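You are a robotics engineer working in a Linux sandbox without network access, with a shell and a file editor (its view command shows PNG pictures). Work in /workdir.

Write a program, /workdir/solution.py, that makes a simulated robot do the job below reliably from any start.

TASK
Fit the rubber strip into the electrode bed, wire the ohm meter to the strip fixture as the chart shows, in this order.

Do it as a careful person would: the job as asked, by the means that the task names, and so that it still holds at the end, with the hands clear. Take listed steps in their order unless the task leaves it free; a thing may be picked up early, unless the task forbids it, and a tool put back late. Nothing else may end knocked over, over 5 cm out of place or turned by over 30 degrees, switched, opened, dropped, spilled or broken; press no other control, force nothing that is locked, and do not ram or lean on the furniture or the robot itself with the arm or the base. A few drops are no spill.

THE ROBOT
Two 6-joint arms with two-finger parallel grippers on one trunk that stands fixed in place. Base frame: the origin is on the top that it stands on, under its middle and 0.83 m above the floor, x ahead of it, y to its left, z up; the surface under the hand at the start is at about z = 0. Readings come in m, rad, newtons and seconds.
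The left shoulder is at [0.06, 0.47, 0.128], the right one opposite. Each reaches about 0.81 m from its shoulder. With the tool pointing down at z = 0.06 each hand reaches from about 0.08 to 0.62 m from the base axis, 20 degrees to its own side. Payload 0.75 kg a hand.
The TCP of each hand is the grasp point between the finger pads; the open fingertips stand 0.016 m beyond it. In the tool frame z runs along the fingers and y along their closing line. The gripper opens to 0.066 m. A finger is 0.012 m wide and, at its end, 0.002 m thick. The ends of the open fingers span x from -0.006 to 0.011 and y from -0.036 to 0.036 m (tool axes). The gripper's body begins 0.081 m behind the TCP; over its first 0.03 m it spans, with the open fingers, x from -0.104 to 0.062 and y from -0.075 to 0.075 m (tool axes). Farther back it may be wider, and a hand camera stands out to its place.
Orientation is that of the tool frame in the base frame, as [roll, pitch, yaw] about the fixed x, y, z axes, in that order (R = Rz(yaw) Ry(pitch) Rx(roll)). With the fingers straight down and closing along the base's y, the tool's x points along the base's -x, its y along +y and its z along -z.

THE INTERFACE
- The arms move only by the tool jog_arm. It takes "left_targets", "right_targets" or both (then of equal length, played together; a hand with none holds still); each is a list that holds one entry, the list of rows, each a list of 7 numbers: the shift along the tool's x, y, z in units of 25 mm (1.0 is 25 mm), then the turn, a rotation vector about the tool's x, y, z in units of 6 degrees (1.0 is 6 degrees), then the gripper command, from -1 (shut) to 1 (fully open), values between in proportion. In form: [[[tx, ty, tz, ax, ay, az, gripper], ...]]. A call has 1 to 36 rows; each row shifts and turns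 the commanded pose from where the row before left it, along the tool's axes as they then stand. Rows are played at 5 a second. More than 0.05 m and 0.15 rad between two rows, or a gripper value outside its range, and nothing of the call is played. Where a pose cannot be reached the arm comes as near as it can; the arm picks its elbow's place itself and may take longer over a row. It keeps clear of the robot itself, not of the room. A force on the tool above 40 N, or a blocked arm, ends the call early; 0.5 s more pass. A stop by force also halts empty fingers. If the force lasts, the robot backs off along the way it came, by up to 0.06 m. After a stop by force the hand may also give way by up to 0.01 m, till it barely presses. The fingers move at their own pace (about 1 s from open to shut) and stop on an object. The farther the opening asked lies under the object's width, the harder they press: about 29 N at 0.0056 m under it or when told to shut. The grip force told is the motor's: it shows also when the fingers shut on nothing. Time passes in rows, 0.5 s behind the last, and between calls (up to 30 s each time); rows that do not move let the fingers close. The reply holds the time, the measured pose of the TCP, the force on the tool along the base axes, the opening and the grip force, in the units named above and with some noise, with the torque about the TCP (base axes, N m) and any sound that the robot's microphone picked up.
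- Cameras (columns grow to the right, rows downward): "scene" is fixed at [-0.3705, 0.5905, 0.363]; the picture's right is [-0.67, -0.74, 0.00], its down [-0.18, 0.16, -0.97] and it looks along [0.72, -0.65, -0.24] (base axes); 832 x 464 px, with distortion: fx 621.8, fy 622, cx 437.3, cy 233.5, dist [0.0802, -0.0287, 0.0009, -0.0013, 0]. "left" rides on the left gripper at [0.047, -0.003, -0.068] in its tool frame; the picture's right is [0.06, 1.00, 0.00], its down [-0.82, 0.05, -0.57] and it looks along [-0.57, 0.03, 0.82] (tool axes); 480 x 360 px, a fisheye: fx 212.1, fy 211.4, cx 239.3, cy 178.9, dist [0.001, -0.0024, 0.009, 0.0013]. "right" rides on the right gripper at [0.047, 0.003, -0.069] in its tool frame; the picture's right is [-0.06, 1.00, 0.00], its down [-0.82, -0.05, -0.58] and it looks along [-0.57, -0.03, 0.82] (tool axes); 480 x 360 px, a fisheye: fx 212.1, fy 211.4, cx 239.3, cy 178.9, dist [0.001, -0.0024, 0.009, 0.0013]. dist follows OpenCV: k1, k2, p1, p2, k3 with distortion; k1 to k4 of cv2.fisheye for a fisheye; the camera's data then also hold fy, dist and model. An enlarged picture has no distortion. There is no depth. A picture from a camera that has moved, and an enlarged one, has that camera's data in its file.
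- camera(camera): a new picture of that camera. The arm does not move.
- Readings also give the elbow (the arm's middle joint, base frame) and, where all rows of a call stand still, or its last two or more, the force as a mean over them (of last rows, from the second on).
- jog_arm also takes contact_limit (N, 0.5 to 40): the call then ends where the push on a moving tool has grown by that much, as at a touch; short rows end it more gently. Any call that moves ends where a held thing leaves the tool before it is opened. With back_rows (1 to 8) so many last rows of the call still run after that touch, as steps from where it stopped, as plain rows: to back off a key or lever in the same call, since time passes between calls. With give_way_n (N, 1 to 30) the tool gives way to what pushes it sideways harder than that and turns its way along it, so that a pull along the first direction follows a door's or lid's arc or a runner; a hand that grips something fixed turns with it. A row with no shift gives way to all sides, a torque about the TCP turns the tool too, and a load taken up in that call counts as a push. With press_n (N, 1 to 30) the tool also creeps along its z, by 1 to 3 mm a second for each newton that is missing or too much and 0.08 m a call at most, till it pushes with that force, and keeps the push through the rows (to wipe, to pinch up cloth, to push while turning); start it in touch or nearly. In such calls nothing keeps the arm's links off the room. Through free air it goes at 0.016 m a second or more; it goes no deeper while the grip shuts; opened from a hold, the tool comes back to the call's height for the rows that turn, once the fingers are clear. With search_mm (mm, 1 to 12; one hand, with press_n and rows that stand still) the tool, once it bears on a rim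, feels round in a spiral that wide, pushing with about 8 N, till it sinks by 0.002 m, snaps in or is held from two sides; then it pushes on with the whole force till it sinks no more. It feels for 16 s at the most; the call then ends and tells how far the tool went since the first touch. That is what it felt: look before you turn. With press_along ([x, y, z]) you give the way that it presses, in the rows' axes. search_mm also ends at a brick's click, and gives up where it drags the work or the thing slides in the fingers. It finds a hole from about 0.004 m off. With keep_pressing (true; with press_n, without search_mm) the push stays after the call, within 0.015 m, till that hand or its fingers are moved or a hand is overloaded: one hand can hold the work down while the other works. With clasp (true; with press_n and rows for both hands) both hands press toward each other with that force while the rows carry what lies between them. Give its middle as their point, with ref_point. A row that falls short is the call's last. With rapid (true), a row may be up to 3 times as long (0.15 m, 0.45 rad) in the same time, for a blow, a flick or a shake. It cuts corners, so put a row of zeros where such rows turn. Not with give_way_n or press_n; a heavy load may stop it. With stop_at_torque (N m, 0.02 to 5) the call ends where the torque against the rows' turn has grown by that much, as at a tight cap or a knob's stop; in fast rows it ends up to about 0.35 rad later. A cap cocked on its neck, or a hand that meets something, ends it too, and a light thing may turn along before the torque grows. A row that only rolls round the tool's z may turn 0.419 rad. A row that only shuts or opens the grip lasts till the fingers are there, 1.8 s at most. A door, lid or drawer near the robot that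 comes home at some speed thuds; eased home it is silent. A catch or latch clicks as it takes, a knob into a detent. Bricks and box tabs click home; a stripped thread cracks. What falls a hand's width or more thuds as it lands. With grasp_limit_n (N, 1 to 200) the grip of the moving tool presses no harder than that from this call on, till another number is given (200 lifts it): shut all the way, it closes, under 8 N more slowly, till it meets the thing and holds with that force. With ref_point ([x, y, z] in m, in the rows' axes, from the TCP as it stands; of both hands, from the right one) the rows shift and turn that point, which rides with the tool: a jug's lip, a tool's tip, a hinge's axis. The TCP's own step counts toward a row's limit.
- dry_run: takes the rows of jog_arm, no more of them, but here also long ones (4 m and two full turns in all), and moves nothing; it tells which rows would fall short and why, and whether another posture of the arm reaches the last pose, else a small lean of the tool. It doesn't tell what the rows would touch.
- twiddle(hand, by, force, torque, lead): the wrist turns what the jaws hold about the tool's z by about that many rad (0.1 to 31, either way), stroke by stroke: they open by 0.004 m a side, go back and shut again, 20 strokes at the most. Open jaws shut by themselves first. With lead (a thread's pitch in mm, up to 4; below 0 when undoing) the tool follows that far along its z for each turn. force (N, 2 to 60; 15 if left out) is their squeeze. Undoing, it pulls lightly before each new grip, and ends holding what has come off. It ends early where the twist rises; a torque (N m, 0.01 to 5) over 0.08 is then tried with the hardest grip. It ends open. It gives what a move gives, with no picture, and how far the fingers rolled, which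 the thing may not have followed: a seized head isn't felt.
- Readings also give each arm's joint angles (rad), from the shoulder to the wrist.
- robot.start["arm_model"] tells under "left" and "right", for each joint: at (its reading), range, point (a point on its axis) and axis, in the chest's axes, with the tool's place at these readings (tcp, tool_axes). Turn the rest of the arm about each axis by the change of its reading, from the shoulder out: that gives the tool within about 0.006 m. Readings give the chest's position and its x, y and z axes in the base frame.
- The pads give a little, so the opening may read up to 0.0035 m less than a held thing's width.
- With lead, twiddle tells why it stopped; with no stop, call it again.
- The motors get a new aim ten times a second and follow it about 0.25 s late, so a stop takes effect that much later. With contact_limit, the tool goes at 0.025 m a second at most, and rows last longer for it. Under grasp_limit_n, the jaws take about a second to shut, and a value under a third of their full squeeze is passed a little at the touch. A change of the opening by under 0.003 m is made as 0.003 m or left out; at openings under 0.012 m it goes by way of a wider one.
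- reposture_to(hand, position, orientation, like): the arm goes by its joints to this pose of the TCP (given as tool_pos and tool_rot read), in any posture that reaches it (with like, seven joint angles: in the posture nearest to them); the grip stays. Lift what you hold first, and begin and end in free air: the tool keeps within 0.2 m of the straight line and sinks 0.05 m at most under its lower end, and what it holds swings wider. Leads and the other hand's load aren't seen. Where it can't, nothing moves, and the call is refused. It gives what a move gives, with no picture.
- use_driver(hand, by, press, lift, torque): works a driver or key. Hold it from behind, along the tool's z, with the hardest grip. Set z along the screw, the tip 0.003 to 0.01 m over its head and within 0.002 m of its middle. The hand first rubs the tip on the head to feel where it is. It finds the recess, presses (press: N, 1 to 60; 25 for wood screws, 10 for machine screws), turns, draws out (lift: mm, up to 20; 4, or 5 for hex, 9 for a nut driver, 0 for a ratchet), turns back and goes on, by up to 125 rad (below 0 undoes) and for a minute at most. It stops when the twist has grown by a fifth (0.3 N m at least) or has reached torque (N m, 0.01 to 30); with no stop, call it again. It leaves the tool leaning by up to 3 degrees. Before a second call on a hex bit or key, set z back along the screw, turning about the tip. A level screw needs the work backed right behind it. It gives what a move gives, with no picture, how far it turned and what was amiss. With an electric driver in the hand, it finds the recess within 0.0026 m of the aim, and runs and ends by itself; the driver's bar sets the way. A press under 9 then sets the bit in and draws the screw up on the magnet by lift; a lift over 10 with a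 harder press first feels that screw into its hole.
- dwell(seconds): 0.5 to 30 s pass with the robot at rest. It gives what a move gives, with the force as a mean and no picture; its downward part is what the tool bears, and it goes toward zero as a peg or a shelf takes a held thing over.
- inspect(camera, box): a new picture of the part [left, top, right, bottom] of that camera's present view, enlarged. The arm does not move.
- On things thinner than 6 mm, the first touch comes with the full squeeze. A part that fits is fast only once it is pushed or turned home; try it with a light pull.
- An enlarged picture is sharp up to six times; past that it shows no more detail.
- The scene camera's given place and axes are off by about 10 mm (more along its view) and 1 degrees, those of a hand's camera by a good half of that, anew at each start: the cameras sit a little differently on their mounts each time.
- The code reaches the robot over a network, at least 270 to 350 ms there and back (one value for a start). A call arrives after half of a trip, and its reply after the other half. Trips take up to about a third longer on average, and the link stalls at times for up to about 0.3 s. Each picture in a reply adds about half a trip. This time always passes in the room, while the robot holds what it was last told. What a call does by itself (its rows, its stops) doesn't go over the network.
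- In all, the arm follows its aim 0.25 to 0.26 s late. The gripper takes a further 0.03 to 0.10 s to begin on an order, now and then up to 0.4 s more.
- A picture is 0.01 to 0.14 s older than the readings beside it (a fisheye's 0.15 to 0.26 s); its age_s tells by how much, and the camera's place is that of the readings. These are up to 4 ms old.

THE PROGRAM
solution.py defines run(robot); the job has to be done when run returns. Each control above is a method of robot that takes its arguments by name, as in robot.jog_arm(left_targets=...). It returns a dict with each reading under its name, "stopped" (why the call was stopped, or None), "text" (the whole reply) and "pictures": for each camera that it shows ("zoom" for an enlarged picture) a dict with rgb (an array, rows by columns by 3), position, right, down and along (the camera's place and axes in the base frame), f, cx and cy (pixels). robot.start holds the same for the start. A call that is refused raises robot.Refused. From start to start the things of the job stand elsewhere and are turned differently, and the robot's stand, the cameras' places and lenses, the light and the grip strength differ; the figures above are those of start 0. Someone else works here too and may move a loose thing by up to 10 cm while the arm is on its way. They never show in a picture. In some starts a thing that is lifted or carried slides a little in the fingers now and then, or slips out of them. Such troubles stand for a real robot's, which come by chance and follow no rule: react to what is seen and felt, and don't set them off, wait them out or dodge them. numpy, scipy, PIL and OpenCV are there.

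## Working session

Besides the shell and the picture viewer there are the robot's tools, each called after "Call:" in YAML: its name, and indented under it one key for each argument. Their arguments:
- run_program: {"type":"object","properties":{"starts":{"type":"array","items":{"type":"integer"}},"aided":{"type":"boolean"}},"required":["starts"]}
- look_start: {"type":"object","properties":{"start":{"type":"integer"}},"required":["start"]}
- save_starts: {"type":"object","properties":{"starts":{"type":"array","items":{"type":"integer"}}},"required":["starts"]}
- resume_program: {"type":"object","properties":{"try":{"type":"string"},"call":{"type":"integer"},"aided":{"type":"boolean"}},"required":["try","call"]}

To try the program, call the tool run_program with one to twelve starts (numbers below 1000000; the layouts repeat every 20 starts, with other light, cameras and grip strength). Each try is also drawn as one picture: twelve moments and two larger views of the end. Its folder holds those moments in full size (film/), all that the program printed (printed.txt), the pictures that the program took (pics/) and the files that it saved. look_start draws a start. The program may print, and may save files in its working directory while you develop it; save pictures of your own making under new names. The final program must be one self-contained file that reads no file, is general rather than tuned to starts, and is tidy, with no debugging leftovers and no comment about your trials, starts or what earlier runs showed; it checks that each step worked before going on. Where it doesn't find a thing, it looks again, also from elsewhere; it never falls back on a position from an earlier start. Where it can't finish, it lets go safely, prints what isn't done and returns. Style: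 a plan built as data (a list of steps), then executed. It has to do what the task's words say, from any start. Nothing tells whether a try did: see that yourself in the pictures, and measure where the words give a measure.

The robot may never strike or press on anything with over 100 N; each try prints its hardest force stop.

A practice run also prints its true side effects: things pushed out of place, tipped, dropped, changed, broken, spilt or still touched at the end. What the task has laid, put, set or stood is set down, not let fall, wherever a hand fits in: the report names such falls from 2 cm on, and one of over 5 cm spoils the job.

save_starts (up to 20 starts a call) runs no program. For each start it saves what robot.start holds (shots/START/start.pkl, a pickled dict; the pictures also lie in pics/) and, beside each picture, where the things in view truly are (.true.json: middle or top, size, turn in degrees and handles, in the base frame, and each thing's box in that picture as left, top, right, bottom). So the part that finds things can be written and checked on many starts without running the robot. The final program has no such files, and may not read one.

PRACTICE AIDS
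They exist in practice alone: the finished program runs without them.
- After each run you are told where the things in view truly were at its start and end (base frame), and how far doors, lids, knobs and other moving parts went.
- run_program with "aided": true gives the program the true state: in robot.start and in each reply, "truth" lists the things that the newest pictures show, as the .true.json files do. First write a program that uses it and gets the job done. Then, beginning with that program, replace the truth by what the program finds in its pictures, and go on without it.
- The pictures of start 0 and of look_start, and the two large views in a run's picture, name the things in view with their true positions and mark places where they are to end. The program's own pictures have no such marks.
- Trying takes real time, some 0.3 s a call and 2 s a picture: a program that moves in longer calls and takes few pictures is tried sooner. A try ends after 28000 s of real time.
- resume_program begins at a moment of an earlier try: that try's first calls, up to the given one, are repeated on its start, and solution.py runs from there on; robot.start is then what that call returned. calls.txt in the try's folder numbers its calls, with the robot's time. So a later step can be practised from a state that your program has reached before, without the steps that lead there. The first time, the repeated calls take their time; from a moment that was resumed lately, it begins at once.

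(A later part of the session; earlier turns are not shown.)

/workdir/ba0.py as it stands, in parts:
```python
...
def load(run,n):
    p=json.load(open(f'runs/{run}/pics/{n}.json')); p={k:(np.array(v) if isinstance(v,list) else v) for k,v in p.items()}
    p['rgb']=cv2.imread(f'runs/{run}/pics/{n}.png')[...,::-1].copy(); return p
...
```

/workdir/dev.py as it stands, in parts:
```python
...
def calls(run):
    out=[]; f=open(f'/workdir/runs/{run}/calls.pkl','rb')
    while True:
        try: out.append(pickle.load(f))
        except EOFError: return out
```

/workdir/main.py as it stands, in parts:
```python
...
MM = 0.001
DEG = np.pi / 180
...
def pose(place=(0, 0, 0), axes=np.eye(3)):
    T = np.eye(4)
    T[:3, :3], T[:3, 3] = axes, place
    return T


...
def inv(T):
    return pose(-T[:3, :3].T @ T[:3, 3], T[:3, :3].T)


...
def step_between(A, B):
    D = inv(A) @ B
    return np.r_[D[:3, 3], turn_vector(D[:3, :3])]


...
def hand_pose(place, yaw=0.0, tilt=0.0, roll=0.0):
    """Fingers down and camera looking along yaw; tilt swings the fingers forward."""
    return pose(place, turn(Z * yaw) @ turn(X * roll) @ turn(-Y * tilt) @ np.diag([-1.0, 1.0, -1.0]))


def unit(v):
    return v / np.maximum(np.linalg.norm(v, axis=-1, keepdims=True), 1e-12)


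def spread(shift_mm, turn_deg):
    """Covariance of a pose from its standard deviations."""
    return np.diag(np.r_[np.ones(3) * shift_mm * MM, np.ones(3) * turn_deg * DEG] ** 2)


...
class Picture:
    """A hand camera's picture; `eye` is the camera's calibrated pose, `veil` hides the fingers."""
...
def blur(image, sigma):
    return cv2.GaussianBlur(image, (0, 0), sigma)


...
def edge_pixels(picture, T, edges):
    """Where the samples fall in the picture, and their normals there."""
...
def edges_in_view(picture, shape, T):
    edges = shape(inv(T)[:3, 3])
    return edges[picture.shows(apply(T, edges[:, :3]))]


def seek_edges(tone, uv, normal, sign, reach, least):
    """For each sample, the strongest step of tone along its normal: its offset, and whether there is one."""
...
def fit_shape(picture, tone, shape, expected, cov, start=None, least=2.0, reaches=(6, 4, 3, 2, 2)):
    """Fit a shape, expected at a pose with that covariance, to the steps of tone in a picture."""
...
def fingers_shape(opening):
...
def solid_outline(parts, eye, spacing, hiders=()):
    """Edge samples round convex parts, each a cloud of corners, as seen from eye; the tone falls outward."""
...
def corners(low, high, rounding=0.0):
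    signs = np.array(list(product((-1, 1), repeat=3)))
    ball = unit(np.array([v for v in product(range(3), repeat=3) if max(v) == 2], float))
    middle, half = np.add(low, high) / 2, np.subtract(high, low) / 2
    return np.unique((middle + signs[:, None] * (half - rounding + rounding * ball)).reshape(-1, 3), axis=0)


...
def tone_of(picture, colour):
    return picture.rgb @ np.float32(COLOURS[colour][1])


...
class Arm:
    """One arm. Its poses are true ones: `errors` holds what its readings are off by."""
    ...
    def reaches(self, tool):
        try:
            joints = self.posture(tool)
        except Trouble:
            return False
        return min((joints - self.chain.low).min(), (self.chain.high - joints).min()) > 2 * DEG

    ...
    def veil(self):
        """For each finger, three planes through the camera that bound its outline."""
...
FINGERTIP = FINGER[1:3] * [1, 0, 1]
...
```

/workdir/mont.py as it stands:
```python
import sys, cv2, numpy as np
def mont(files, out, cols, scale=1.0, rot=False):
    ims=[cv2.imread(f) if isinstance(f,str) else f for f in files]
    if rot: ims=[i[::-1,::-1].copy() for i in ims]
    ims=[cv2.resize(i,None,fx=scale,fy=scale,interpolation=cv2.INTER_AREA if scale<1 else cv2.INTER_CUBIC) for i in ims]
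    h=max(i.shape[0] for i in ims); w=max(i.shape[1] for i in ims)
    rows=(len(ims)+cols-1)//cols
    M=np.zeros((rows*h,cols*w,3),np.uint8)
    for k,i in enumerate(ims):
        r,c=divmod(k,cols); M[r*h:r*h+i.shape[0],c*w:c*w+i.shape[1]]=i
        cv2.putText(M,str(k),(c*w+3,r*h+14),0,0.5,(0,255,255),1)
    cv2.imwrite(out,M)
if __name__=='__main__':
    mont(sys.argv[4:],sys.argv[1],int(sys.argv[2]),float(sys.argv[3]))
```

```bash
cd /workdir && cat runs/011_start5/log.txt | cut -c1-200 | sed -n '20,400p' | grep -v "fit .*plug_shape" | tail -95
```

```text
[107 206s]   fit 44 socket_shape share 1.00 n 60 d [ 0.73 -0.14  0.13] [ 0.01  0.01 -0.04] sd [0.6  0.15 0.29] [0.28 0.27 0.57]
[107 206s] > enter yellow plug for SENSE + yellow plug for B
[108 210s]   run_up left [-4.54 -1.08 -0.36] F [-6.7  4.9  5.2] right [-2.   -0.15  0.34] F [-3.1 -2.9 -0.8]
[109 213s]   run_up left [-1.71 -1.17 -0.51] F [-5.   7.8  4.8]
[110 215s]   press left 5 tip [10.93 -0.54  0.11] F [-7.5  3.2  1.8] lead 15 None None
[111 217s]   press left 11 tip [12.31 -0.71  0.16] F [-15.7   5.    1.4] lead 35 None None
[112 218s]   press left 13.5 tip [13.08 -0.72  0.06] F [-18.3   3.6   3.7] lead 42 None None
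[113 220s]   press left 16 tip [17.08 -0.55  0.  ] F [-15.3  -0.8  -0.8] lead 45 snap None
[115 224s]   press right 5 tip [8.92 0.28 0.16] F [-5.9 -1.6 -0.8] lead 11 None None
[116 226s]   press right 11 tip [12.66  0.11  0.33] F [-15.2  -5.1   0.6] lead 27 None None
[117 228s]   press right 13.5 tip [13.14  0.13  0.3 ] F [-14.5  -0.9   0.3] lead 33 None None
[118 229s]   press right 16 tip [13.75  0.15  0.22] F [-17.6  -1.3   0.4] lead 38 None None
[119 231s]   press right 19 tip [17.49 -0.03  0.6 ] F [-18.7   0.1  -1.3] lead 43 snap None
[120 233s] > release yellow plug for SENSE + yellow plug for B
[123 238s] > check_plug yellow plug for SENSE +
[123 238s] > check_plug yellow plug for B
[125 238s] [([0.341, 0.092, 0.032], -90.0, 91)] [([0.387, -0.16, 0.067], -90.0, None)]
[125 238s] > wire green
[125 238s] > grasp green plug for GUARD green plug for E
[130 250s]   run_up left [3.18 0.46 0.17] F [ 1.1 -0.6  3.3] right [ 0.72 -0.83 -0.2 ] F [-0.9  0.4  3.8]
[131 253s]   run_up left [ 1.3  -0.02  0.73] F [-0.4 -0.3  2.5]
[137 266s]   run_up left [-1.57 -1.18  1.9 ] F [-2.9  4.8  0.5] right [-0.12  0.28 -0.81] F [-2.7 -2.7  0. ]
[138 266s]   fit 50 socket_shape share 1.00 n 58 d [-0.11  0.24  0.18] [-0.    0.    0.01] sd [0.62 0.17 0.31] [0.28 0.27 0.67]
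[139 266s]   fit 52 socket_shape share 1.00 n 63 d [0.95 0.1  0.95] [-0.14  0.03  0.06] sd [0.83 0.14 0.36] [0.26 0.27 0.63]
[139 266s] > enter green plug for GUARD green plug for E
[140 270s]   run_up left [-1.4  -0.52  0.75] F [-4.8  6.   0.9] right [-1.52  0.37  0.05] F [-4.8 -4.2  2.7]
[141 272s]   press left 5 tip [10.93 -0.45  0.54] F [-7.6  4.5 -0.2] lead 17 None None
[142 273s]   press left 11 tip [12.81 -0.66  0.44] F [-15.4   7.9   1.5] lead 39 None None
[143 275s]   press left 13.5 tip [13.22 -0.66  0.43] F [-15.4   4.7   1.2] lead 47 None None
[144 277s]   press left 16 tip [17.4  -0.61  0.64] F [-17.8   2.7  -0.6] lead 51 snap None
[146 281s]   press right 5 tip [9.74 0.24 0.06] F [-6.  -2.3 -0.4] lead 7 None None
[147 282s]   press right 11 tip [12.61  0.22  0.19] F [-15.1  -3.2   1.1] lead 18 None None
[148 284s]   press right 13.5 tip [13.37  0.25  0.22] F [-16.5  -2.   -0.2] lead 21 None None
[149 286s]   press right 16 tip [15.77  0.09  0.21] F [-13.3   1.6  -3.9] lead 23 None None
[150 288s]   press right 19 tip [17.93 -0.11  0.53] F [-15.9   2.    0.2] lead 27 snap None
[151 290s] > release green plug for GUARD green plug for E
[154 295s] > check_plug green plug for GUARD
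[154 295s] > check_plug green plug for E
[156 295s] [([0.341, 0.06, 0.032], -90.0, 90), ([0.341, -0.224, 0.032], 90.0, 91)] [([0.387, -0.16, 0.067], -90.0, None)]
[156 295s] > wire blue
[156 295s] > grasp blue plug for SENSE - blue plug for C
[161 308s]   run_up left [1.51 1.62 0.85] F [ 1.  -0.7  3. ] right [ 3.05 -0.17  0.48] F [-0.4  1.   2.6]
[162 311s]   run_up right [0.55 0.64 0.76] F [0.3 0.9 2.6]
[168 323s]   run_up left [-1.71 -2.09  1.37] F [-2.5  4.8  1.5] right [-0.85  1.19 -0.52] F [-2.5 -3.9  0.7]
[169 323s]   fit 58 socket_shape share 1.00 n 65 d [-0.25  0.1   0.27] [-0.02  0.01 -0.03] sd [0.62 0.17 0.32] [0.28 0.27 0.74]
[170 323s]   fit 60 socket_shape share 1.00 n 71 d [-0.02 -0.47  0.13] [ 0.    0.01 -0.  ] sd [0.52 0.15 0.24] [0.28 0.27 0.71]
[170 323s] > enter blue plug for SENSE - blue plug for C
[171 327s]   run_up left [-5.07 -1.92  0.02] F [-5.2  8.9  1.8] right [-3.69  1.09 -0.53] F [-9.1 -8.8  4.9]
[172 330s]   run_up left [-3.48 -2.26  0.44] F [-4.7  8.9  2.5] right [-0.99  1.11 -0.4 ] F [-2.7 -2.9  0.2]
[173 332s]   run_up left [-3.75 -2.48  0.21] F [-5.2  7.6  1.2]
[174 335s]   run_up left [-1.55 -2.41  0.65] F [-3.3  5.1  0.1]
[175 337s]   press left 5 tip [11.   -0.58  0.22] F [-9.7  6.7  0.9] lead 19 None None
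[176 339s]   press left 11 tip [12.79 -0.72  0.27] F [-15.9   6.1   2.3] lead 44 None None
[177 341s]   press left 13.5 tip [17.17 -0.87  0.16] F [-17.1   5.9  -0.5] lead 49 snap None
[179 344s]   press right 5 tip [10.94  0.59 -0.1 ] F [-7.2 -3.8  0.2] lead 8 None None
[180 346s]   press right 11 tip [12.96  0.72 -0.17] F [-18.6  -8.2   4. ] lead 23 None None
[181 348s]   press right 13.5 tip [13.25  0.59 -0.21] F [-19.1  -5.3   2.6] lead 28 None None
[182 350s]   press right 16 tip [17.87  0.05  0.45] F [-15.5  -1.   -2.6] lead 29 snap None
[183 351s] > release blue plug for SENSE - blue plug for C
[186 357s] > check_plug blue plug for SENSE -
[186 357s] > check_plug blue plug for C
[188 357s] [([0.341, 0.028, 0.032], -90.0, 90), ([0.341, -0.16, 0.032], 90.0, 90)] [([0.387, -0.16, 0.067], -90.0, None)]
[188 357s] > wire black
[188 357s] > grasp black plug for FORCE - black plug for D
[193 369s]   run_up left [1.23 0.44 0.92] F [-1.5 -0.8  5.8] right [ 3.04 -0.94  3.17] F [ 0.1 -2.2 10. ]
[194 372s]   run_up right [1.45 0.17 2.66] F [-0.8 -0.8 14.4]
[195 374s]   run_up right [ 1.14 -0.04  2.47] F [-0.4 -0.9 17.6]
[201 387s]   run_up left [-1.67 -3.44  2.24] F [-2.1  7.  -0.9] right [-1.51  1.62 -0.43] F [-3.1 -3.3 -0.1]
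[202 387s]   fit 66 socket_shape share 1.00 n 66 d [-0.27 -0.18  0.14] [-0.02  0.01 -0.04] sd [0.85 0.16 0.39] [0.27 0.27 0.75]
[203 387s]   fit 68 socket_shape share 1.00 n 77 d [ 0.43 -0.09  0.63] [-0.05  0.01 -0.06] sd [0.66 0.15 0.28] [0.27 0.27 0.73]
[203 387s] > enter black plug for FORCE - black plug for D
[204 391s]   run_up left [-2.58 -0.71 -0.11] F [-5.2  9.2  1.8] right [-3.27  1.17 -0.61] F [-8.  -6.4  2.9]
[205 394s]   run_up right [-1.07  1.26 -0.44] F [-3.2 -3.4  1.4]
[206 395s]   press left 5 tip [ 2.34 -0.88 -0.34] F [-15.6  12.7   3.3] lead 30 None None
[206 395s] PRINT Starting over: the black plug for FORCE - doesn't go in
[209 402s]   run_up left [ 0.02 -1.85  1.32] F [-2.5  6.   0.9] right [-0.02  0.49 -0.89] F [-1.1 -2.2 -0.3]
[210 402s]   fit 70 socket_shape share 1.00 n 65 d [-0.04  0.24  0.02] [-0.01  0.01 -0.02] sd [0.8  0.16 0.39] [0.27 0.27 0.67]
[211 402s]   fit 72 socket_shape share 1.00 n 73 d [-0.14 -0.05  0.28] [-0.02  0.01 -0.05] sd [0.59 0.15 0.27] [0.27 0.27 0.66]
[211 402s] > enter black plug for FORCE - black plug for D
[212 406s]   run_up left [-1.2  -0.25  0.23] F [-3.8  7.6  0.5] right [-2.23  0.75  0.28] F [-7.7 -7.9  4.4]
[213 408s]   press left 5 tip [10.98 -0.2   0.17] F [-6.6  3.8 -1. ] lead 22 None None
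[214 410s]   press left 11 tip [12.89 -0.42  0.04] F [-14.8   7.1  -0.8] lead 50 None None
[215 412s]   press left 13.5 tip [13.61 -0.6   0.15] F [-17.3   7.3   0.8] lead 60 None None
[216 414s]   press left 16 tip [14.32 -0.61 -0.15] F [-16.8  -0.3   3.2] lead 70 None None
[217 416s]   ! jog_arm stopped in row 5 (left hand): the arm was blocked; the commanded pose is now the measured one ['stopped in row 5 (left hand): the arm was blocked; the commanded pose is now the 
[217 416s]   press left 19 tip [14.92 -0.19  0.17] F [-0.3  1.2  0.8] lead 0 None stopped in row 5 (left hand): the arm was blocked; the commanded pose is now the measured one
[219 419s]   press right 5 tip [6.95 0.62 0.12] F [-8.4 -5.7  0.5] lead 10 None None
[220 421s]   press right 11 tip [12.64  0.64  0.13] F [-10.7  -2.5  -2.4] lead 19 None None
[221 423s]   press right 13.5 tip [13.11  0.63  0.15] F [-12.1  -0.8  -1.6] lead 24 None None
[222 425s]   press right 16 tip [13.62  0.53  0.36] F [-13.4   0.2  -1.4] lead 28 None None
[223 427s]   press right 19 tip [14.12  0.57  0.47] F [-17.   -1.6  -4.4] lead 33 None None
[224 428s] > release black plug for FORCE - black plug for D
[227 433s] > check_plug black plug for FORCE -
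[227 433s] > check_plug black plug for D
[229 433s] [([0.337, -0.004, 0.032], -90.0, 89), ([0.337, -0.192, 0.032], 90.0, 90)] [([0.387, -0.16, 0.067], -90.0, None)]
```

```bash
cd /workdir && python mont.py v/a.jpg 3 1.0 runs/011_start2/fits/0{23,24,25,26,27,28,30,32,34}_*.jpg && python -c "
import cv2; print(cv2.imread('v/a.jpg').shape)"; python - <<'E'
import json,glob
for s in (2,19,5):
    t=json.load(open(glob.glob(f'/workdir/shots/{s}/pics/*scene.true.json')[0]))
    for x in (t if isinstance(t,list) else t['things']):
        if any(k in x['name'] for k in ('strip','bed','fixture','meter','stand')): print(s,{k:v for k,v in x.items() if k not in('box',)})
E
```

```text
(1440, 1440, 3)
2 {'name': 'rubber strip', 'centre': [0.401, -0.288, 0.019], 'size': [0.1, 0.02, 0.006], 'yaw': -85.0, 'tilt': 0, 'foot_top_z': [0.016, 0.022]}
2 {'name': 'electrode bed', 'top': [0.387, -0.11, 0.067], 'size': [0.102, 0.022], 'yaw': -90.0}
19 {'name': 'rubber strip', 'centre': [0.357, -0.181, 0.019], 'size': [0.1, 0.02, 0.006], 'yaw': -105.0, 'tilt': 0, 'foot_top_z': [0.016, 0.022]}
19 {'name': 'electrode bed', 'top': [0.337, 0.04, 0.067], 'size': [0.102, 0.022], 'yaw': -90.0}
5 {'name': 'rubber strip', 'centre': [0.396, -0.38, 0.019], 'size': [0.1, 0.02, 0.006], 'yaw': -99.0, 'tilt': 0, 'foot_top_z': [0.016, 0.022]}
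5 {'name': 'electrode bed', 'top': [0.387, -0.16, 0.067], 'size': [0.102, 0.022], 'yaw': -90.0}
```

View /workdir/v/a.jpg

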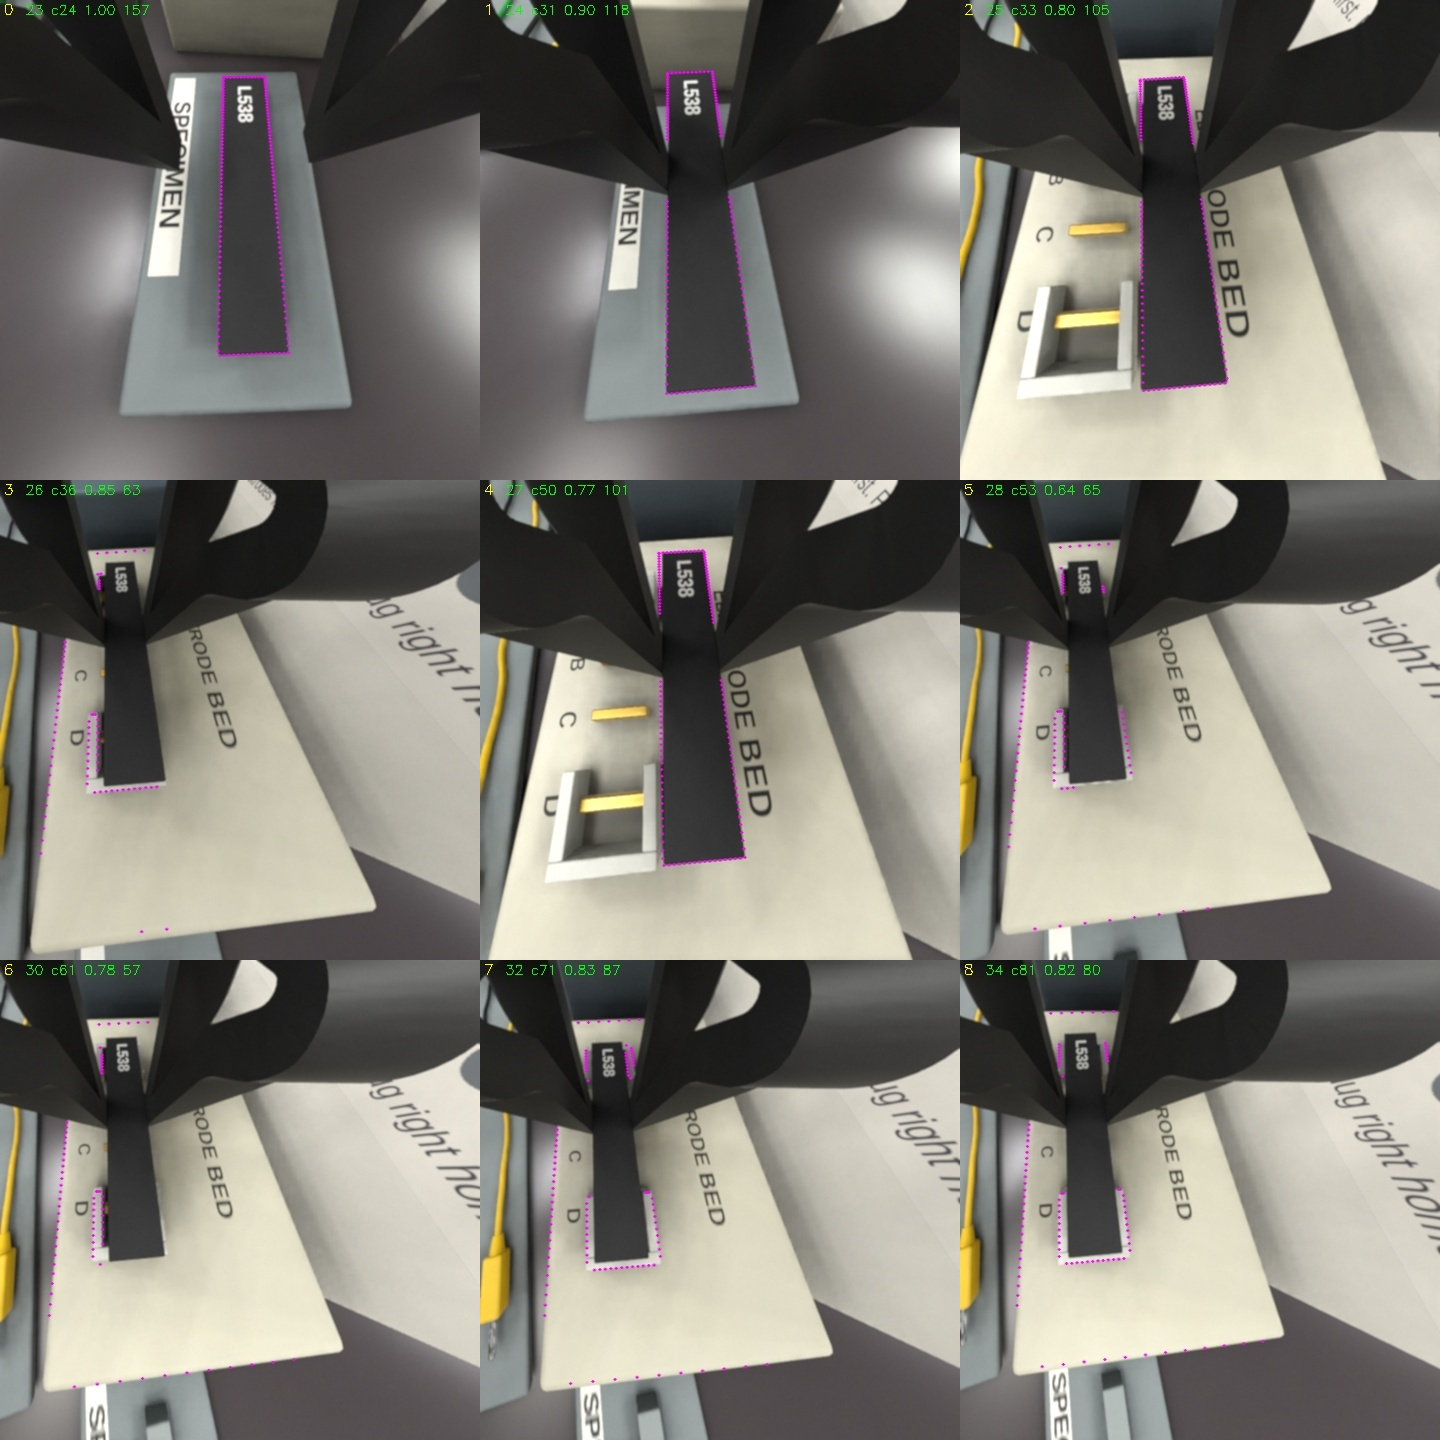

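```bash
cd /workdir && python - <<'E'
from dev import *
C=calls('011_start2')
for i,(n,k,r) in enumerate(C):
    if 'truth' in r and i>20:
        s=[t for t in r['truth'] if 'strip' in t['name']]; b=[t for t in r['truth'] if 'bed' in t['name']]
        if s and n in('inspect','camera'): print(i,n,s[0]['centre'],s[0]['yaw'],s[0].get('tilt'),s[0].get('foot_top_z'),b and b[0]['top'],r.get('right_opening'))
print(C[47][2].keys())
print(C[47][2]['truth'][:3] if 'truth' in C[47][2] else None)
E
grep -n "run_up\|PRINT\|box_shape" runs/011_start2/log.txt | sed -n '40,140p' | cut -c1-130 | grep -v run_up
```

```text
22 camera [0.401, -0.288, 0.019] -85.0 0 [0.016, 0.022] [0.387, -0.11, 0.067] None
24 inspect [0.401, -0.288, 0.019] -85.0 0 [0.016, 0.022] [0.387, -0.11, 0.067] None
31 inspect [0.4, -0.288, 0.045] -85.0 1 [0.042, 0.048] [0.387, -0.11, 0.067] None
33 inspect [0.416, -0.111, 0.086] -90.0 3 [0.08, 0.092] [0.387, -0.11, 0.067] None
36 inspect [0.39, -0.109, 0.086] -91.0 3 [0.08, 0.092] [0.387, -0.11, 0.067] None
50 inspect [0.416, -0.11, 0.087] -91.0 1 [0.083, 0.091] [0.387, -0.11, 0.067] None
53 inspect [0.389, -0.111, 0.081] -90.0 2 [0.077, 0.086] [0.387, -0.11, 0.067] None
58 inspect [0.415, -0.11, 0.083] -90.0 0 [0.08, 0.086] [0.387, -0.11, 0.067] None
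61 inspect [0.389, -0.111, 0.084] -90.0 2 [0.079, 0.088] [0.387, -0.11, 0.067] None
68 inspect [0.417, -0.114, 0.087] -91.0 1 [0.083, 0.09] [0.387, -0.11, 0.067] None
71 inspect [0.386, -0.108, 0.081] -90.0 3 [0.075, 0.087] [0.387, -0.11, 0.067] None
78 inspect [0.419, -0.11, 0.086] -91.0 2 [0.082, 0.09] [0.387, -0.11, 0.067] None
81 inspect [0.386, -0.107, 0.083] -89.0 4 [0.077, 0.09] [0.387, -0.11, 0.067] None
86 inspect [0.416, -0.111, 0.088] -90.0 2 [0.083, 0.093] [0.387, -0.11, 0.067] None
89 inspect [0.388, -0.108, 0.08] -90.0 4 [0.074, 0.087] [0.387, -0.11, 0.067] None
103 inspect [0.419, -0.112, 0.089] -91.0 2 [0.084, 0.093] [0.387, -0.11, 0.067] None
106 inspect [0.387, -0.105, 0.083] -89.0 4 [0.077, 0.09] [0.387, -0.11, 0.067] None
118 inspect [0.417, -0.109, 0.085] -90.0 2 [0.081, 0.089] [0.387, -0.11, 0.067] None
121 inspect [0.39, -0.106, 0.082] -91.0 5 [0.075, 0.089] [0.387, -0.11, 0.067] None
130 inspect [0.419, -0.11, 0.098] -91.0 2 [0.094, 0.103] [0.387, -0.11, 0.067] None
133 inspect [0.386, -0.112, 0.083] -89.0 7 [0.074, 0.092] [0.387, -0.11, 0.067] None
140 inspect [0.418, -0.114, 0.086] -89.0 2 [0.081, 0.091] [0.387, -0.11, 0.067] None
143 inspect [0.386, -0.105, 0.084] -91.0 4 [0.077, 0.091] [0.387, -0.11, 0.067] None
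148 inspect [0.42, -0.108, 0.098] -91.0 2 [0.094, 0.102] [0.387, -0.11, 0.067] None
151 inspect [0.386, -0.105, 0.081] -91.0 4 [0.074, 0.087] [0.387, -0.11, 0.067] None
dict_keys(['stopped', 'text', 'clock', 'left_tool_pos', 'left_tool_rot', 'left_contact_force', 'left_wrist_torque', 'left_opening', 'left_grasp_force', 'left_joint angles', 'left_elbow', 'right_tool_pos', 'right_tool_rot', 'right_contact_force', 'right_wrist_torque', 'right_opening', 'right_grasp_force', 'right_joint angles', 'right_elbow', "right joints allow a turn about the tool's z of", 'chest position', 'chest axes', 'truth', 'pictures'])
[{'name': 'rubber strip', 'centre': [0.387, -0.108, 0.076], 'size': [0.1, 0.02, 0.006], 'yaw': -90.0, 'tilt': 1, 'foot_top_z': [0.072, 0.08]}, {'name': 'electrode bed', 'top': [0.387, -0.11, 0.067], 'size': [0.102, 0.022], 'yaw': -90.0}, {'name': 'blue lead', 'centre': [0.145, 0.021, 0.011], 'corners': [[0.176, -0.189, 0.014], [0.114, 0.231, 0.014], [0.114, 0.231, 0.014], [0.176, -0.189, 0.014]], 'top_z': 0.014}]
53:[55 102s] PRINT Starting over: the strip stands on the rim of the bed
57:[61 110s]   fit 30 box_shape share 0.78 n 57 d [-0.55 -0.63 -0.61] [-0.01 -0.   -0.03] sd [0.34 0.45 0.58] [0.29 0.26 0.17]
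61:[65 119s] PRINT Starting over: the strip stands on the rim of the bed
65:[71 127s]   fit 32 box_shape share 0.83 n 87 d [1.23 1.99 1.15] [ 0.08 -0.39 -0.24] sd [0.25 0.25 0.3 ] [0.18 0.23 0.12]
70:[75 137s] PRINT Starting over: the strip stands on the rim of the bed
74:[81 145s]   fit 34 box_shape share 0.82 n 80 d [0.07 0.33 1.07] [ 0.19 -0.34  0.02] sd [0.24 0.27 0.31] [0.18 0.22 0.15]
77:[83 150s] PRINT Starting over: the strip stands on the rim of the bed
81:[89 158s]   fit 36 box_shape share 0.67 n 66 d [0.33 0.09 0.7 ] [ 0.18 -0.27 -0.12] sd [0.24 0.26 0.29] [0.18 0.21 0.17]
93:[100 186s] PRINT Starting over: the strip stands on the rim of the bed
97:[106 194s]   fit 38 box_shape share 0.83 n 80 d [-0.11  0.43  0.51] [ 0.22 -0.23 -0.01] sd [0.24 0.24 0.28] [0.17 0.22 0.16]
107:[115 217s] PRINT Starting over: the strip stands on the rim of the bed
111:[121 225s]   fit 40 box_shape share 0.76 n 60 d [-0.07 -0.16  0.21] [ 0.15 -0.26 -0.08] sd [0.27 0.32 0.37] [0.21 0.22 0.21]
118:[127 240s] PRINT Starting over: the strip stands on the rim of the bed
122:[133 249s]   fit 42 box_shape share 0.78 n 69 d [0.16 0.29 0.4 ] [ 0.13 -0.22  0.05] sd [0.26 0.25 0.3 ] [0.18 0.22 0.17]
127:[137 258s] PRINT Starting over: the strip stands on the rim of the bed
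131:[143 267s]   fit 44 box_shape share 0.82 n 68 d [ 0.18 -0.14  0.18] [ 0.15 -0.18 -0.01] sd [0.26 0.27 0.31] [0.18 0.22 0.17]
134:[145 272s] PRINT Starting over: the strip stands on the rim of the bed
138:[151 280s]   fit 46 box_shape share 0.83 n 75 d [0.14 0.23 0.03] [ 0.1  -0.16 -0.07] sd [0.25 0.25 0.28] [0.18 0.21 0.14]
```

```bash
cd /workdir && python - <<'E'
import cv2,numpy as np
from mont import mont
a=cv2.imread('runs/011_start2/fits/024_strip_shape.jpg'); b=cv2.imread('runs/011_start2/fits/025_strip_shape.jpg')
from dev import calls
C=calls('011_start2')
raw=[C[i][2]['pictures']['zoom']['rgb'][::-1,::-1,::-1].copy() for i in (31,33)]
ims=[]
for im in (a,raw[0],b,raw[1]):
    ims+= [cv2.resize(im[55:205,150:300],None,fx=2.4,fy=2.4,interpolation=cv2.INTER_CUBIC)]
for im in (a,raw[0],b,raw[1]):
    ims+= [cv2.resize(im[270:420,160:310],None,fx=2.4,fy=2.4,interpolation=cv2.INTER_CUBIC)]
mont(ims,'v/a.png',4)
print({k:v for k,v in C[31][2]['pictures']['zoom'].items() if k!='rgb'}, C[31][1])
E
```

```text
{'position': array([ 0.4006, -0.3315,  0.1248]), 'right': array([-0.9999, -0.0133,  0.0068]), 'down': array([-0.0068,  0.8123,  0.5832]), 'along': array([-0.0133,  0.5831, -0.8123]), 'f': 237.6, 'cx': 263.9, 'cy': 347.2, 'age_s': 0.194} {'camera': 'right', 'box': [98, 0, 362, 264]}
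```

View /workdir/v/a.png

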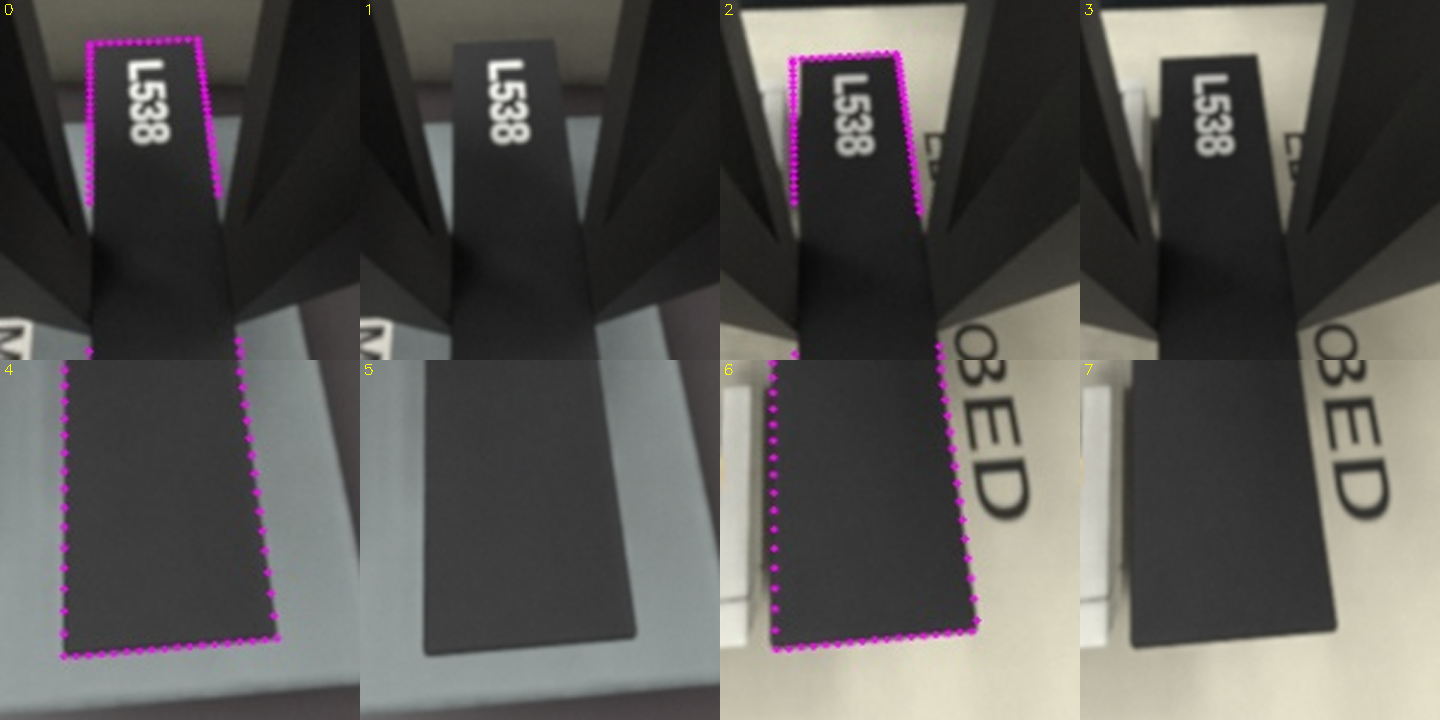

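```bash
cd /workdir && cat > t_strip.py <<'E'
import sys; from dev import calls
import main as M, numpy as np, cv2
from main import *
np.set_printoptions(precision=2,suppress=True,linewidth=220)
C=calls(sys.argv[1]); st=C[0][2]
arm=Arm(st,'right')
# mount
i=[k for k,c in enumerate(C) if c[0]=='inspect' and c[1]['camera']=='right'][0]
pic=Picture(C[i][2]['pictures']['zoom'])
f=fit_shape(pic,pic.rgb.mean(-1),fingers_shape(0.066),inv(arm.read_mount),spread(5,.6)); arm.mount=inv(f.T)
for i in map(int,sys.argv[2:]):
    r=C[i][2]; pic=Picture(r['pictures']['zoom'])
    arm.opening=[c[2]['right_opening'] for c in C[:i] if 'right_opening' in c[2]][-1]; pic.veil=arm.veil()
    held=pose(FINGERTIP.mean(0))@pose([0,0,-.0045],np.diag([-1.,1,-1]))
    E0=inv(arm.mount)@held
    tone=tone_of(pic,'black')
    for cov in (spread([3,1.5,2],4),spread([3,1.5,.7],[1,.5,3])):
        f=fit_shape(pic,tone,strip_shape,E0,cov); d=step_between(E0,f.T)
        print(i,'share %.2f'%f.share,d[:3]*1000,d[3:]/DEG)
        e=edges_in_view(pic,strip_shape,f.T); uv,n=edge_pixels(pic,f.T,e); off,found=seek_edges(blur(tone,.8),uv,n,e[:,9],4,2)
        for name,m in (('y+',(e[:,1]>.0099)&(abs(e[:,3])>.5)),('y-',(e[:,1]<-.0099)&(abs(e[:,3])>.5)),('x+',(e[:,0]>.0499)&(abs(e[:,3])<.5)),('x-',(e[:,0]<-.0499)&(abs(e[:,3])<.5))):
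            o=np.argsort(e[m,0]); print('   ',name,'z',np.unique(e[m,2].round(3))*1000,' '.join('%.0f:%.1f'%(x*1000,v) if g else '-' for x,v,g in list(zip(e[m,0][o],off[m][o],found[m][o]))[::3]))
E
python t_strip.py 011_start2 31 33
```

```text
31 share 0.90 [-1.65 -0.15 -1.92] [ 0.1  -2.5  -0.21]
    y+ z [3.] -50:-0.4 -45:0.3 -41:0.1 -36:-0.0 -32:-0.0 -27:-0.1 -22:-0.1 -18:-0.2 -13:-0.5 -9:-0.5 17:-1.3 22:-1.3 26:-1.3 31:-0.9 36:-0.4 - 45:-0.6 49:-1.0
    y- z [3.] -50:-0.2 -45:0.4 -41:0.1 -36:0.0 -32:-0.0 -27:-0.2 -22:-0.2 -18:-0.4 -13:-0.5 -8:-0.7 18:-1.2 22:-1.3 27:-1.2 32:-1.1 - 41:-0.8 45:-1.2 50:-1.4
    x+ z [3.] 50:0.1 50:0.3 50:0.3 50:0.4
    x- z [3.] -50:0.1 -50:0.1 -50:0.1 -50:0.0 -50:-0.0 -50:-0.1
31 share 0.85 [-1.42 -0.14 -2.16] [ 0.34 -0.84 -0.22]
    y+ z [3.] -50:-0.8 -45:-0.2 -41:-0.4 -36:-0.4 -31:-0.4 -27:-0.3 -22:-0.4 -18:-0.7 -13:-0.7 -8:-0.6 18:-0.9 22:-0.9 27:-0.9 31:-0.8 36:-0.1 - 45:-0.1 50:-0.8
    y- z [3.] -49:-0.3 -45:-0.4 -40:-0.3 -35:-0.4 -31:-0.4 -26:-0.4 -21:-0.4 -17:-0.5 -12:-0.6 -7:-0.6 17:-0.7 22:-0.9 27:-0.8 31:-0.7 - - 45:-0.6 50:-0.8
    x+ z [3.] 50:2.4 50:2.8 50:2.6 50:2.8
    x- z [3.] -50:-0.1 -50:0.2 -50:0.1 -50:0.1 -50:-0.0 -50:-0.1
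33 share 0.81 [-1.79  0.12 -2.18] [-0.95 -2.87  0.31]
    y+ z [3.] -49:1.1 -44:4.7 -39:4.1 -35:3.7 -30:3.5 -26:-0.4 -21:-0.6 -17:-1.1 -12:-1.1 -7:-1.3 20:0.9 25:1.2 29:1.2 34:4.6 38:-2.7 43:-2.7 48:-3.3
    y- z [3.] -50:-0.2 -45:-0.1 -40:-0.0 -36:-0.0 -31:0.0 -27:-0.0 -22:0.0 -17:0.0 -13:0.0 -8:-0.0 16:0.0 21:0.0 26:0.0 30:-0.0 35:-0.1 39:-0.1 44:-0.1 49:-0.1
    x+ z [3.] 50:0.7 50:0.1 50:-0.3 50:-0.1
    x- z [3.] -50:0.2 -50:0.2 -50:0.1 -50:-0.1 -50:-0.1 -50:-0.3
33 share 0.79 [-0.89  0.45 -0.46] [-0.18  0.16 -0.12]
    y+ z [3.] -49:-3.9 -44:-0.1 -39:0.1 -35:0.1 - -26:-3.4 -21:-3.4 -16:-3.2 -12:-3.2 18:0.2 22:0.7 27:0.7 31:4.5 36:-2.7 41:-2.7 45:-2.8 50:-2.9
    y- z [3.] -50:-0.3 -45:-0.1 -40:0.0 -36:-0.0 -31:0.0 -26:0.1 -22:0.1 -17:0.0 -12:0.1 -8:0.1 15:0.2 20:0.1 25:0.1 29:0.1 34:0.1 39:0.1 43:0.0 48:0.0
    x+ z [3.] 50:-0.4 50:-0.1 50:-0.3 50:-0.0
    x- z [3.] -50:0.0 -50:-0.0 -50:0.0 -50:-0.0 -50:-0.0 -50:-0.0
```

```bash
cd /workdir && cat > t_strip2.py <<'E'
import sys; from dev import calls
import main as M, numpy as np, cv2
from main import *
np.set_printoptions(precision=2,suppress=True,linewidth=220)
C=calls(sys.argv[1]); st=C[0][2]
arm=Arm(st,'right')
i=[k for k,c in enumerate(C) if c[0]=='inspect' and c[1]['camera']=='right'][0]
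pic=Picture(C[i][2]['pictures']['zoom'])
f=fit_shape(pic,pic.rgb.mean(-1),fingers_shape(0.066),inv(arm.read_mount),spread(5,.6)); arm.mount=inv(f.T)
for i in map(int,sys.argv[2:]):
    r=C[i][2]; pic=Picture(r['pictures']['zoom'])
    arm.opening=[c[2]['right_opening'] for c in C[:i] if 'right_opening' in c[2]][-1]; pic.veil=arm.veil()
    held=pose(FINGERTIP.mean(0))@pose([0,0,-.0045],np.diag([-1.,1,-1]))
    E0=inv(arm.mount)@held
    tone=tone_of(pic,'black')
    print(i,arm.opening,[(t['centre'],t['tilt'],t['foot_top_z'],t['size']) for t in r['truth'] if 'strip' in t['name']])
    for w in (20,19.5,19,18.5,18,17.5):
        S=corners([-50,-w/2,-3],[50,w/2,3])*MM; shape=lambda eye: solid_outline([S],eye,1.5*MM)
        f=fit_shape(pic,tone,shape,E0,spread([3,1.5,4],4)); d=step_between(E0,f.T)
        e=edges_in_view(pic,shape,f.T); uv,n=edge_pixels(pic,f.T,e); off,found=seek_edges(blur(tone,.8),uv,n,e[:,9],3,2)
        print('  ',w,'share %.2f'%f.share,d[:3]*1000,d[3:]/DEG,'rms %.2f'%np.sqrt(np.mean(np.minimum(off[found]**2,2))))
E
python t_strip2.py 011_start2 31; grep -n "strip_shape" runs/011_start5/log.txt runs/011_start19/log.txt | cut -c1-130; python t_strip2.py 011_start19 29;python t_strip2.py 011_start5 30 
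```

```text
31 0.0178 [([0.4, -0.288, 0.045], 1, [0.042, 0.048], [0.1, 0.02, 0.006])]
   20 share 0.89 [-1.66 -0.15 -1.94] [ 0.08 -2.52 -0.21] rms 0.67
   19.5 share 0.93 [-1.17 -0.1  -1.03] [-0.1  -0.91 -0.21] rms 0.35
   19 share 0.92 [-0.72 -0.09 -0.05] [-0.13  0.59 -0.27] rms 0.18
   18.5 share 0.90 [-0.3  -0.07  0.99] [-0.4   2.09 -0.34] rms 0.42
   18 share 0.80 [ 0.08 -0.04  1.99] [-0.46  3.59 -0.37] rms 0.68
   17.5 share 0.73 [0.42 0.25 2.94] [-1.05  5.07  0.09] rms 0.78
runs/011_start5/log.txt:26:[24 42s]   fit 23 strip_shape share 1.00 n 146 d [ 0.03 -1.14  0.39] [-0.06  0.98  2.01] sd [0.07 0.09 
runs/011_start5/log.txt:28:[29 52s]   fit 24 strip_shape share 1.00 n 125 d [-0.28 -0.05 -1.23] [ 0.19 -2.38 -0.03] sd [0.05 0.07 
runs/011_start5/log.txt:30:[31 56s]   fit 25 strip_shape share 0.87 n 109 d [-0.    0.15 -0.11] [ 0.58 -0.02  0.18] sd [0.05 0.07 
runs/011_start5/log.txt:38:[40 72s]   fit 27 strip_shape share 0.90 n 112 d [ 0.02 -0.15 -0.01] [-0.19 -0.67 -0.21] sd [0.05 0.08 
runs/011_start19/log.txt:26:[24 41s]   fit 23 strip_shape share 1.00 n 153 d [-0.04 -1.85 -1.14] [0.14 0.67 1.6 ] sd [0.07 0.09 0.
runs/011_start19/log.txt:28:[29 50s]   fit 24 strip_shape share 0.91 n 115 d [ 0.22  0.82 -2.84] [ 1.08 -0.4   0.02] sd [0.05 0.15
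29 0.018 [([0.356, -0.182, 0.042], 0, [0.038, 0.045], [0.1, 0.02, 0.006])]
   20 share 0.91 [-0.03 -0.23 -3.64] [ 0.32  0.48 -0.24] rms 0.16
   19.5 share 1.00 [ 0.1  -0.05 -0.96] [ 0.84 -0.78 -0.16] rms 0.30
   19 share 1.00 [ 0.12 -0.03  0.2 ] [-0.44  0.47 -0.25] rms 0.17
   18.5 share 1.00 [0.12 0.01 1.45] [-1.06  1.8  -0.33] rms 0.40
   18 share 0.90 [0.19 0.09 2.66] [-1.39  3.18 -0.38] rms 0.71
   17.5 share 0.85 [0.36 0.33 6.2 ] [-0.37  0.33 -0.24] rms 0.16Traceback (most recent call last):
  File "/workdir/t_strip2.py", line 11, in <module>
    r=C[i][2]; pic=Picture(r['pictures']['zoom'])
                           ~~~~~~~~~~~~~^^^^^^^^
KeyError: 'zoom'
```

```bash
cd /workdir && cat > t_reach2.py <<'E'
import pickle,json,glob
from main import *
np.set_printoptions(precision=2,suppress=True,linewidth=220)
for s in range(20):
    st=pickle.load(open(f'shots/{s}/start.pkl','rb')); arm=Arm(st,'right'); left=Arm(st,'left')
    t=json.load(open(glob.glob(f'/workdir/shots/{s}/pics/*scene.true.json')[0])); t=t if isinstance(t,list) else t['things']
    bed=np.array([x['top'] for x in t if 'bed' in x['name']][0]); sp=[x for x in t if 'strip' in x['name']]
    out=[]
    for tilt in (0,10,15,20,25):
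        m=-1
        for extra in np.arange(0,.1,.005):
            away=unit((bed-arm.chain.points[0])*[1,1,0])
            if arm.reaches(hand_pose(bed+[0.0,0,.03]+away*extra,90*DEG,tilt*DEG)): m=extra*1000
            else: break
        out.append(m)
    D=bed+[-.036,0,-.037]
    lever=lambda a,p: np.linalg.norm((p-a.chain.points[0])[:2])
    print(s,bed,sp and (sp[0]['centre'],sp[0]['yaw']),'margin',np.array(out),'shoulder',arm.chain.points[0][:2],'lever A %.2f'%(D[1]+.064-arm.chain.points[0][1]),'F- %.2f'%(left.chain.points[0][1]-D[1]-.22+.064))
print(arm.chain.low/DEG,arm.chain.high/DEG)
E
python t_reach2.py
```

```text
0 [ 0.39 -0.06  0.07] ([0.389, -0.297, 0.019], -96.0) margin [55. 85. 95. 95. 95.] shoulder [ 0.06 -0.47] lever A 0.47 F- 0.37
1 [ 0.34 -0.11  0.07] ([0.322, -0.347, 0.019], -102.0) margin [95. 95. 95. 95. 95.] shoulder [ 0.06 -0.47] lever A 0.42 F- 0.42
2 [ 0.39 -0.11  0.07] ([0.401, -0.288, 0.019], -85.0) margin [95. 95. 95. 95. 95.] shoulder [ 0.06 -0.47] lever A 0.42 F- 0.42
3 [ 0.34 -0.01  0.07] ([0.354, -0.198, 0.019], -76.0) margin [45. 75. 90. 95. 95.] shoulder [ 0.06 -0.47] lever A 0.52 F- 0.33
4 [ 0.39 -0.06  0.07] ([0.41, -0.258, 0.019], -86.0) margin [55. 80. 95. 95. 95.] shoulder [ 0.06 -0.47] lever A 0.47 F- 0.37
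5 [ 0.39 -0.16  0.07] ([0.396, -0.38, 0.019], -99.0) margin [95. 95. 95. 95. 95.] shoulder [ 0.06 -0.47] lever A 0.37 F- 0.47
6 [ 0.39 -0.16  0.07] ([0.39, -0.401, 0.019], -113.0) margin [95. 95. 95. 95. 95.] shoulder [ 0.06 -0.47] lever A 0.37 F- 0.47
7 [ 0.39 -0.16  0.07] ([0.376, -0.401, 0.019], -117.0) margin [95. 95. 95. 95. 95.] shoulder [ 0.06 -0.47] lever A 0.38 F- 0.47
8 [ 0.39 -0.06  0.07] ([0.384, -0.254, 0.019], -103.0) margin [55. 80. 95. 95. 95.] shoulder [ 0.06 -0.47] lever A 0.47 F- 0.37
9 [ 0.39 -0.06  0.07] ([0.407, -0.245, 0.019], -102.0) margin [55. 85. 95. 95. 95.] shoulder [ 0.06 -0.47] lever A 0.47 F- 0.37
10 [ 0.39 -0.06  0.07] ([0.409, -0.277, 0.019], -80.0) margin [55. 80. 95. 95. 95.] shoulder [ 0.06 -0.47] lever A 0.47 F- 0.37
11 [ 0.34 -0.06  0.07] ([0.329, -0.271, 0.019], -100.0) margin [85. 95. 95. 95. 95.] shoulder [ 0.06 -0.47] lever A 0.47 F- 0.37
12 [ 0.39 -0.06  0.07] ([0.392, -0.256, 0.019], -92.0) margin [55. 80. 95. 95. 95.] shoulder [ 0.06 -0.47] lever A 0.47 F- 0.37
13 [ 0.34 -0.11  0.07] ([0.286, -0.339, 0.019], -86.0) margin [95. 95. 95. 95. 95.] shoulder [ 0.06 -0.47] lever A 0.42 F- 0.42
14 [ 0.34 -0.01  0.07] ([0.359, -0.191, 0.019], -98.0) margin [45. 75. 90. 95. 95.] shoulder [ 0.06 -0.47] lever A 0.52 F- 0.32
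15 [ 0.39 -0.06  0.07] ([0.408, -0.249, 0.019], -63.0) margin [55. 80. 95. 95. 95.] shoulder [ 0.06 -0.47] lever A 0.48 F- 0.37
16 [ 0.34 -0.11  0.07] ([0.333, -0.347, 0.019], -83.0) margin [95. 95. 95. 95. 95.] shoulder [ 0.06 -0.47] lever A 0.42 F- 0.42
17 [ 0.39 -0.12  0.07] ([0.381, -0.306, 0.019], -106.0) margin [95. 95. 95. 95. 95.] shoulder [ 0.06 -0.47] lever A 0.42 F- 0.43
18 [ 0.39 -0.16  0.07] ([0.404, -0.395, 0.019], -97.0) margin [95. 95. 95. 95. 95.] shoulder [ 0.06 -0.47] lever A 0.37 F- 0.47
19 [0.34 0.04 0.07] ([0.357, -0.181, 0.019], -105.0) margin [ 0. 30. 45. 60. 75.] shoulder [ 0.06 -0.47] lever A 0.57 F- 0.27
[-175. -104.    2. -175. -105. -175.] [175.  70. 178. 175. 126. 175.]
```

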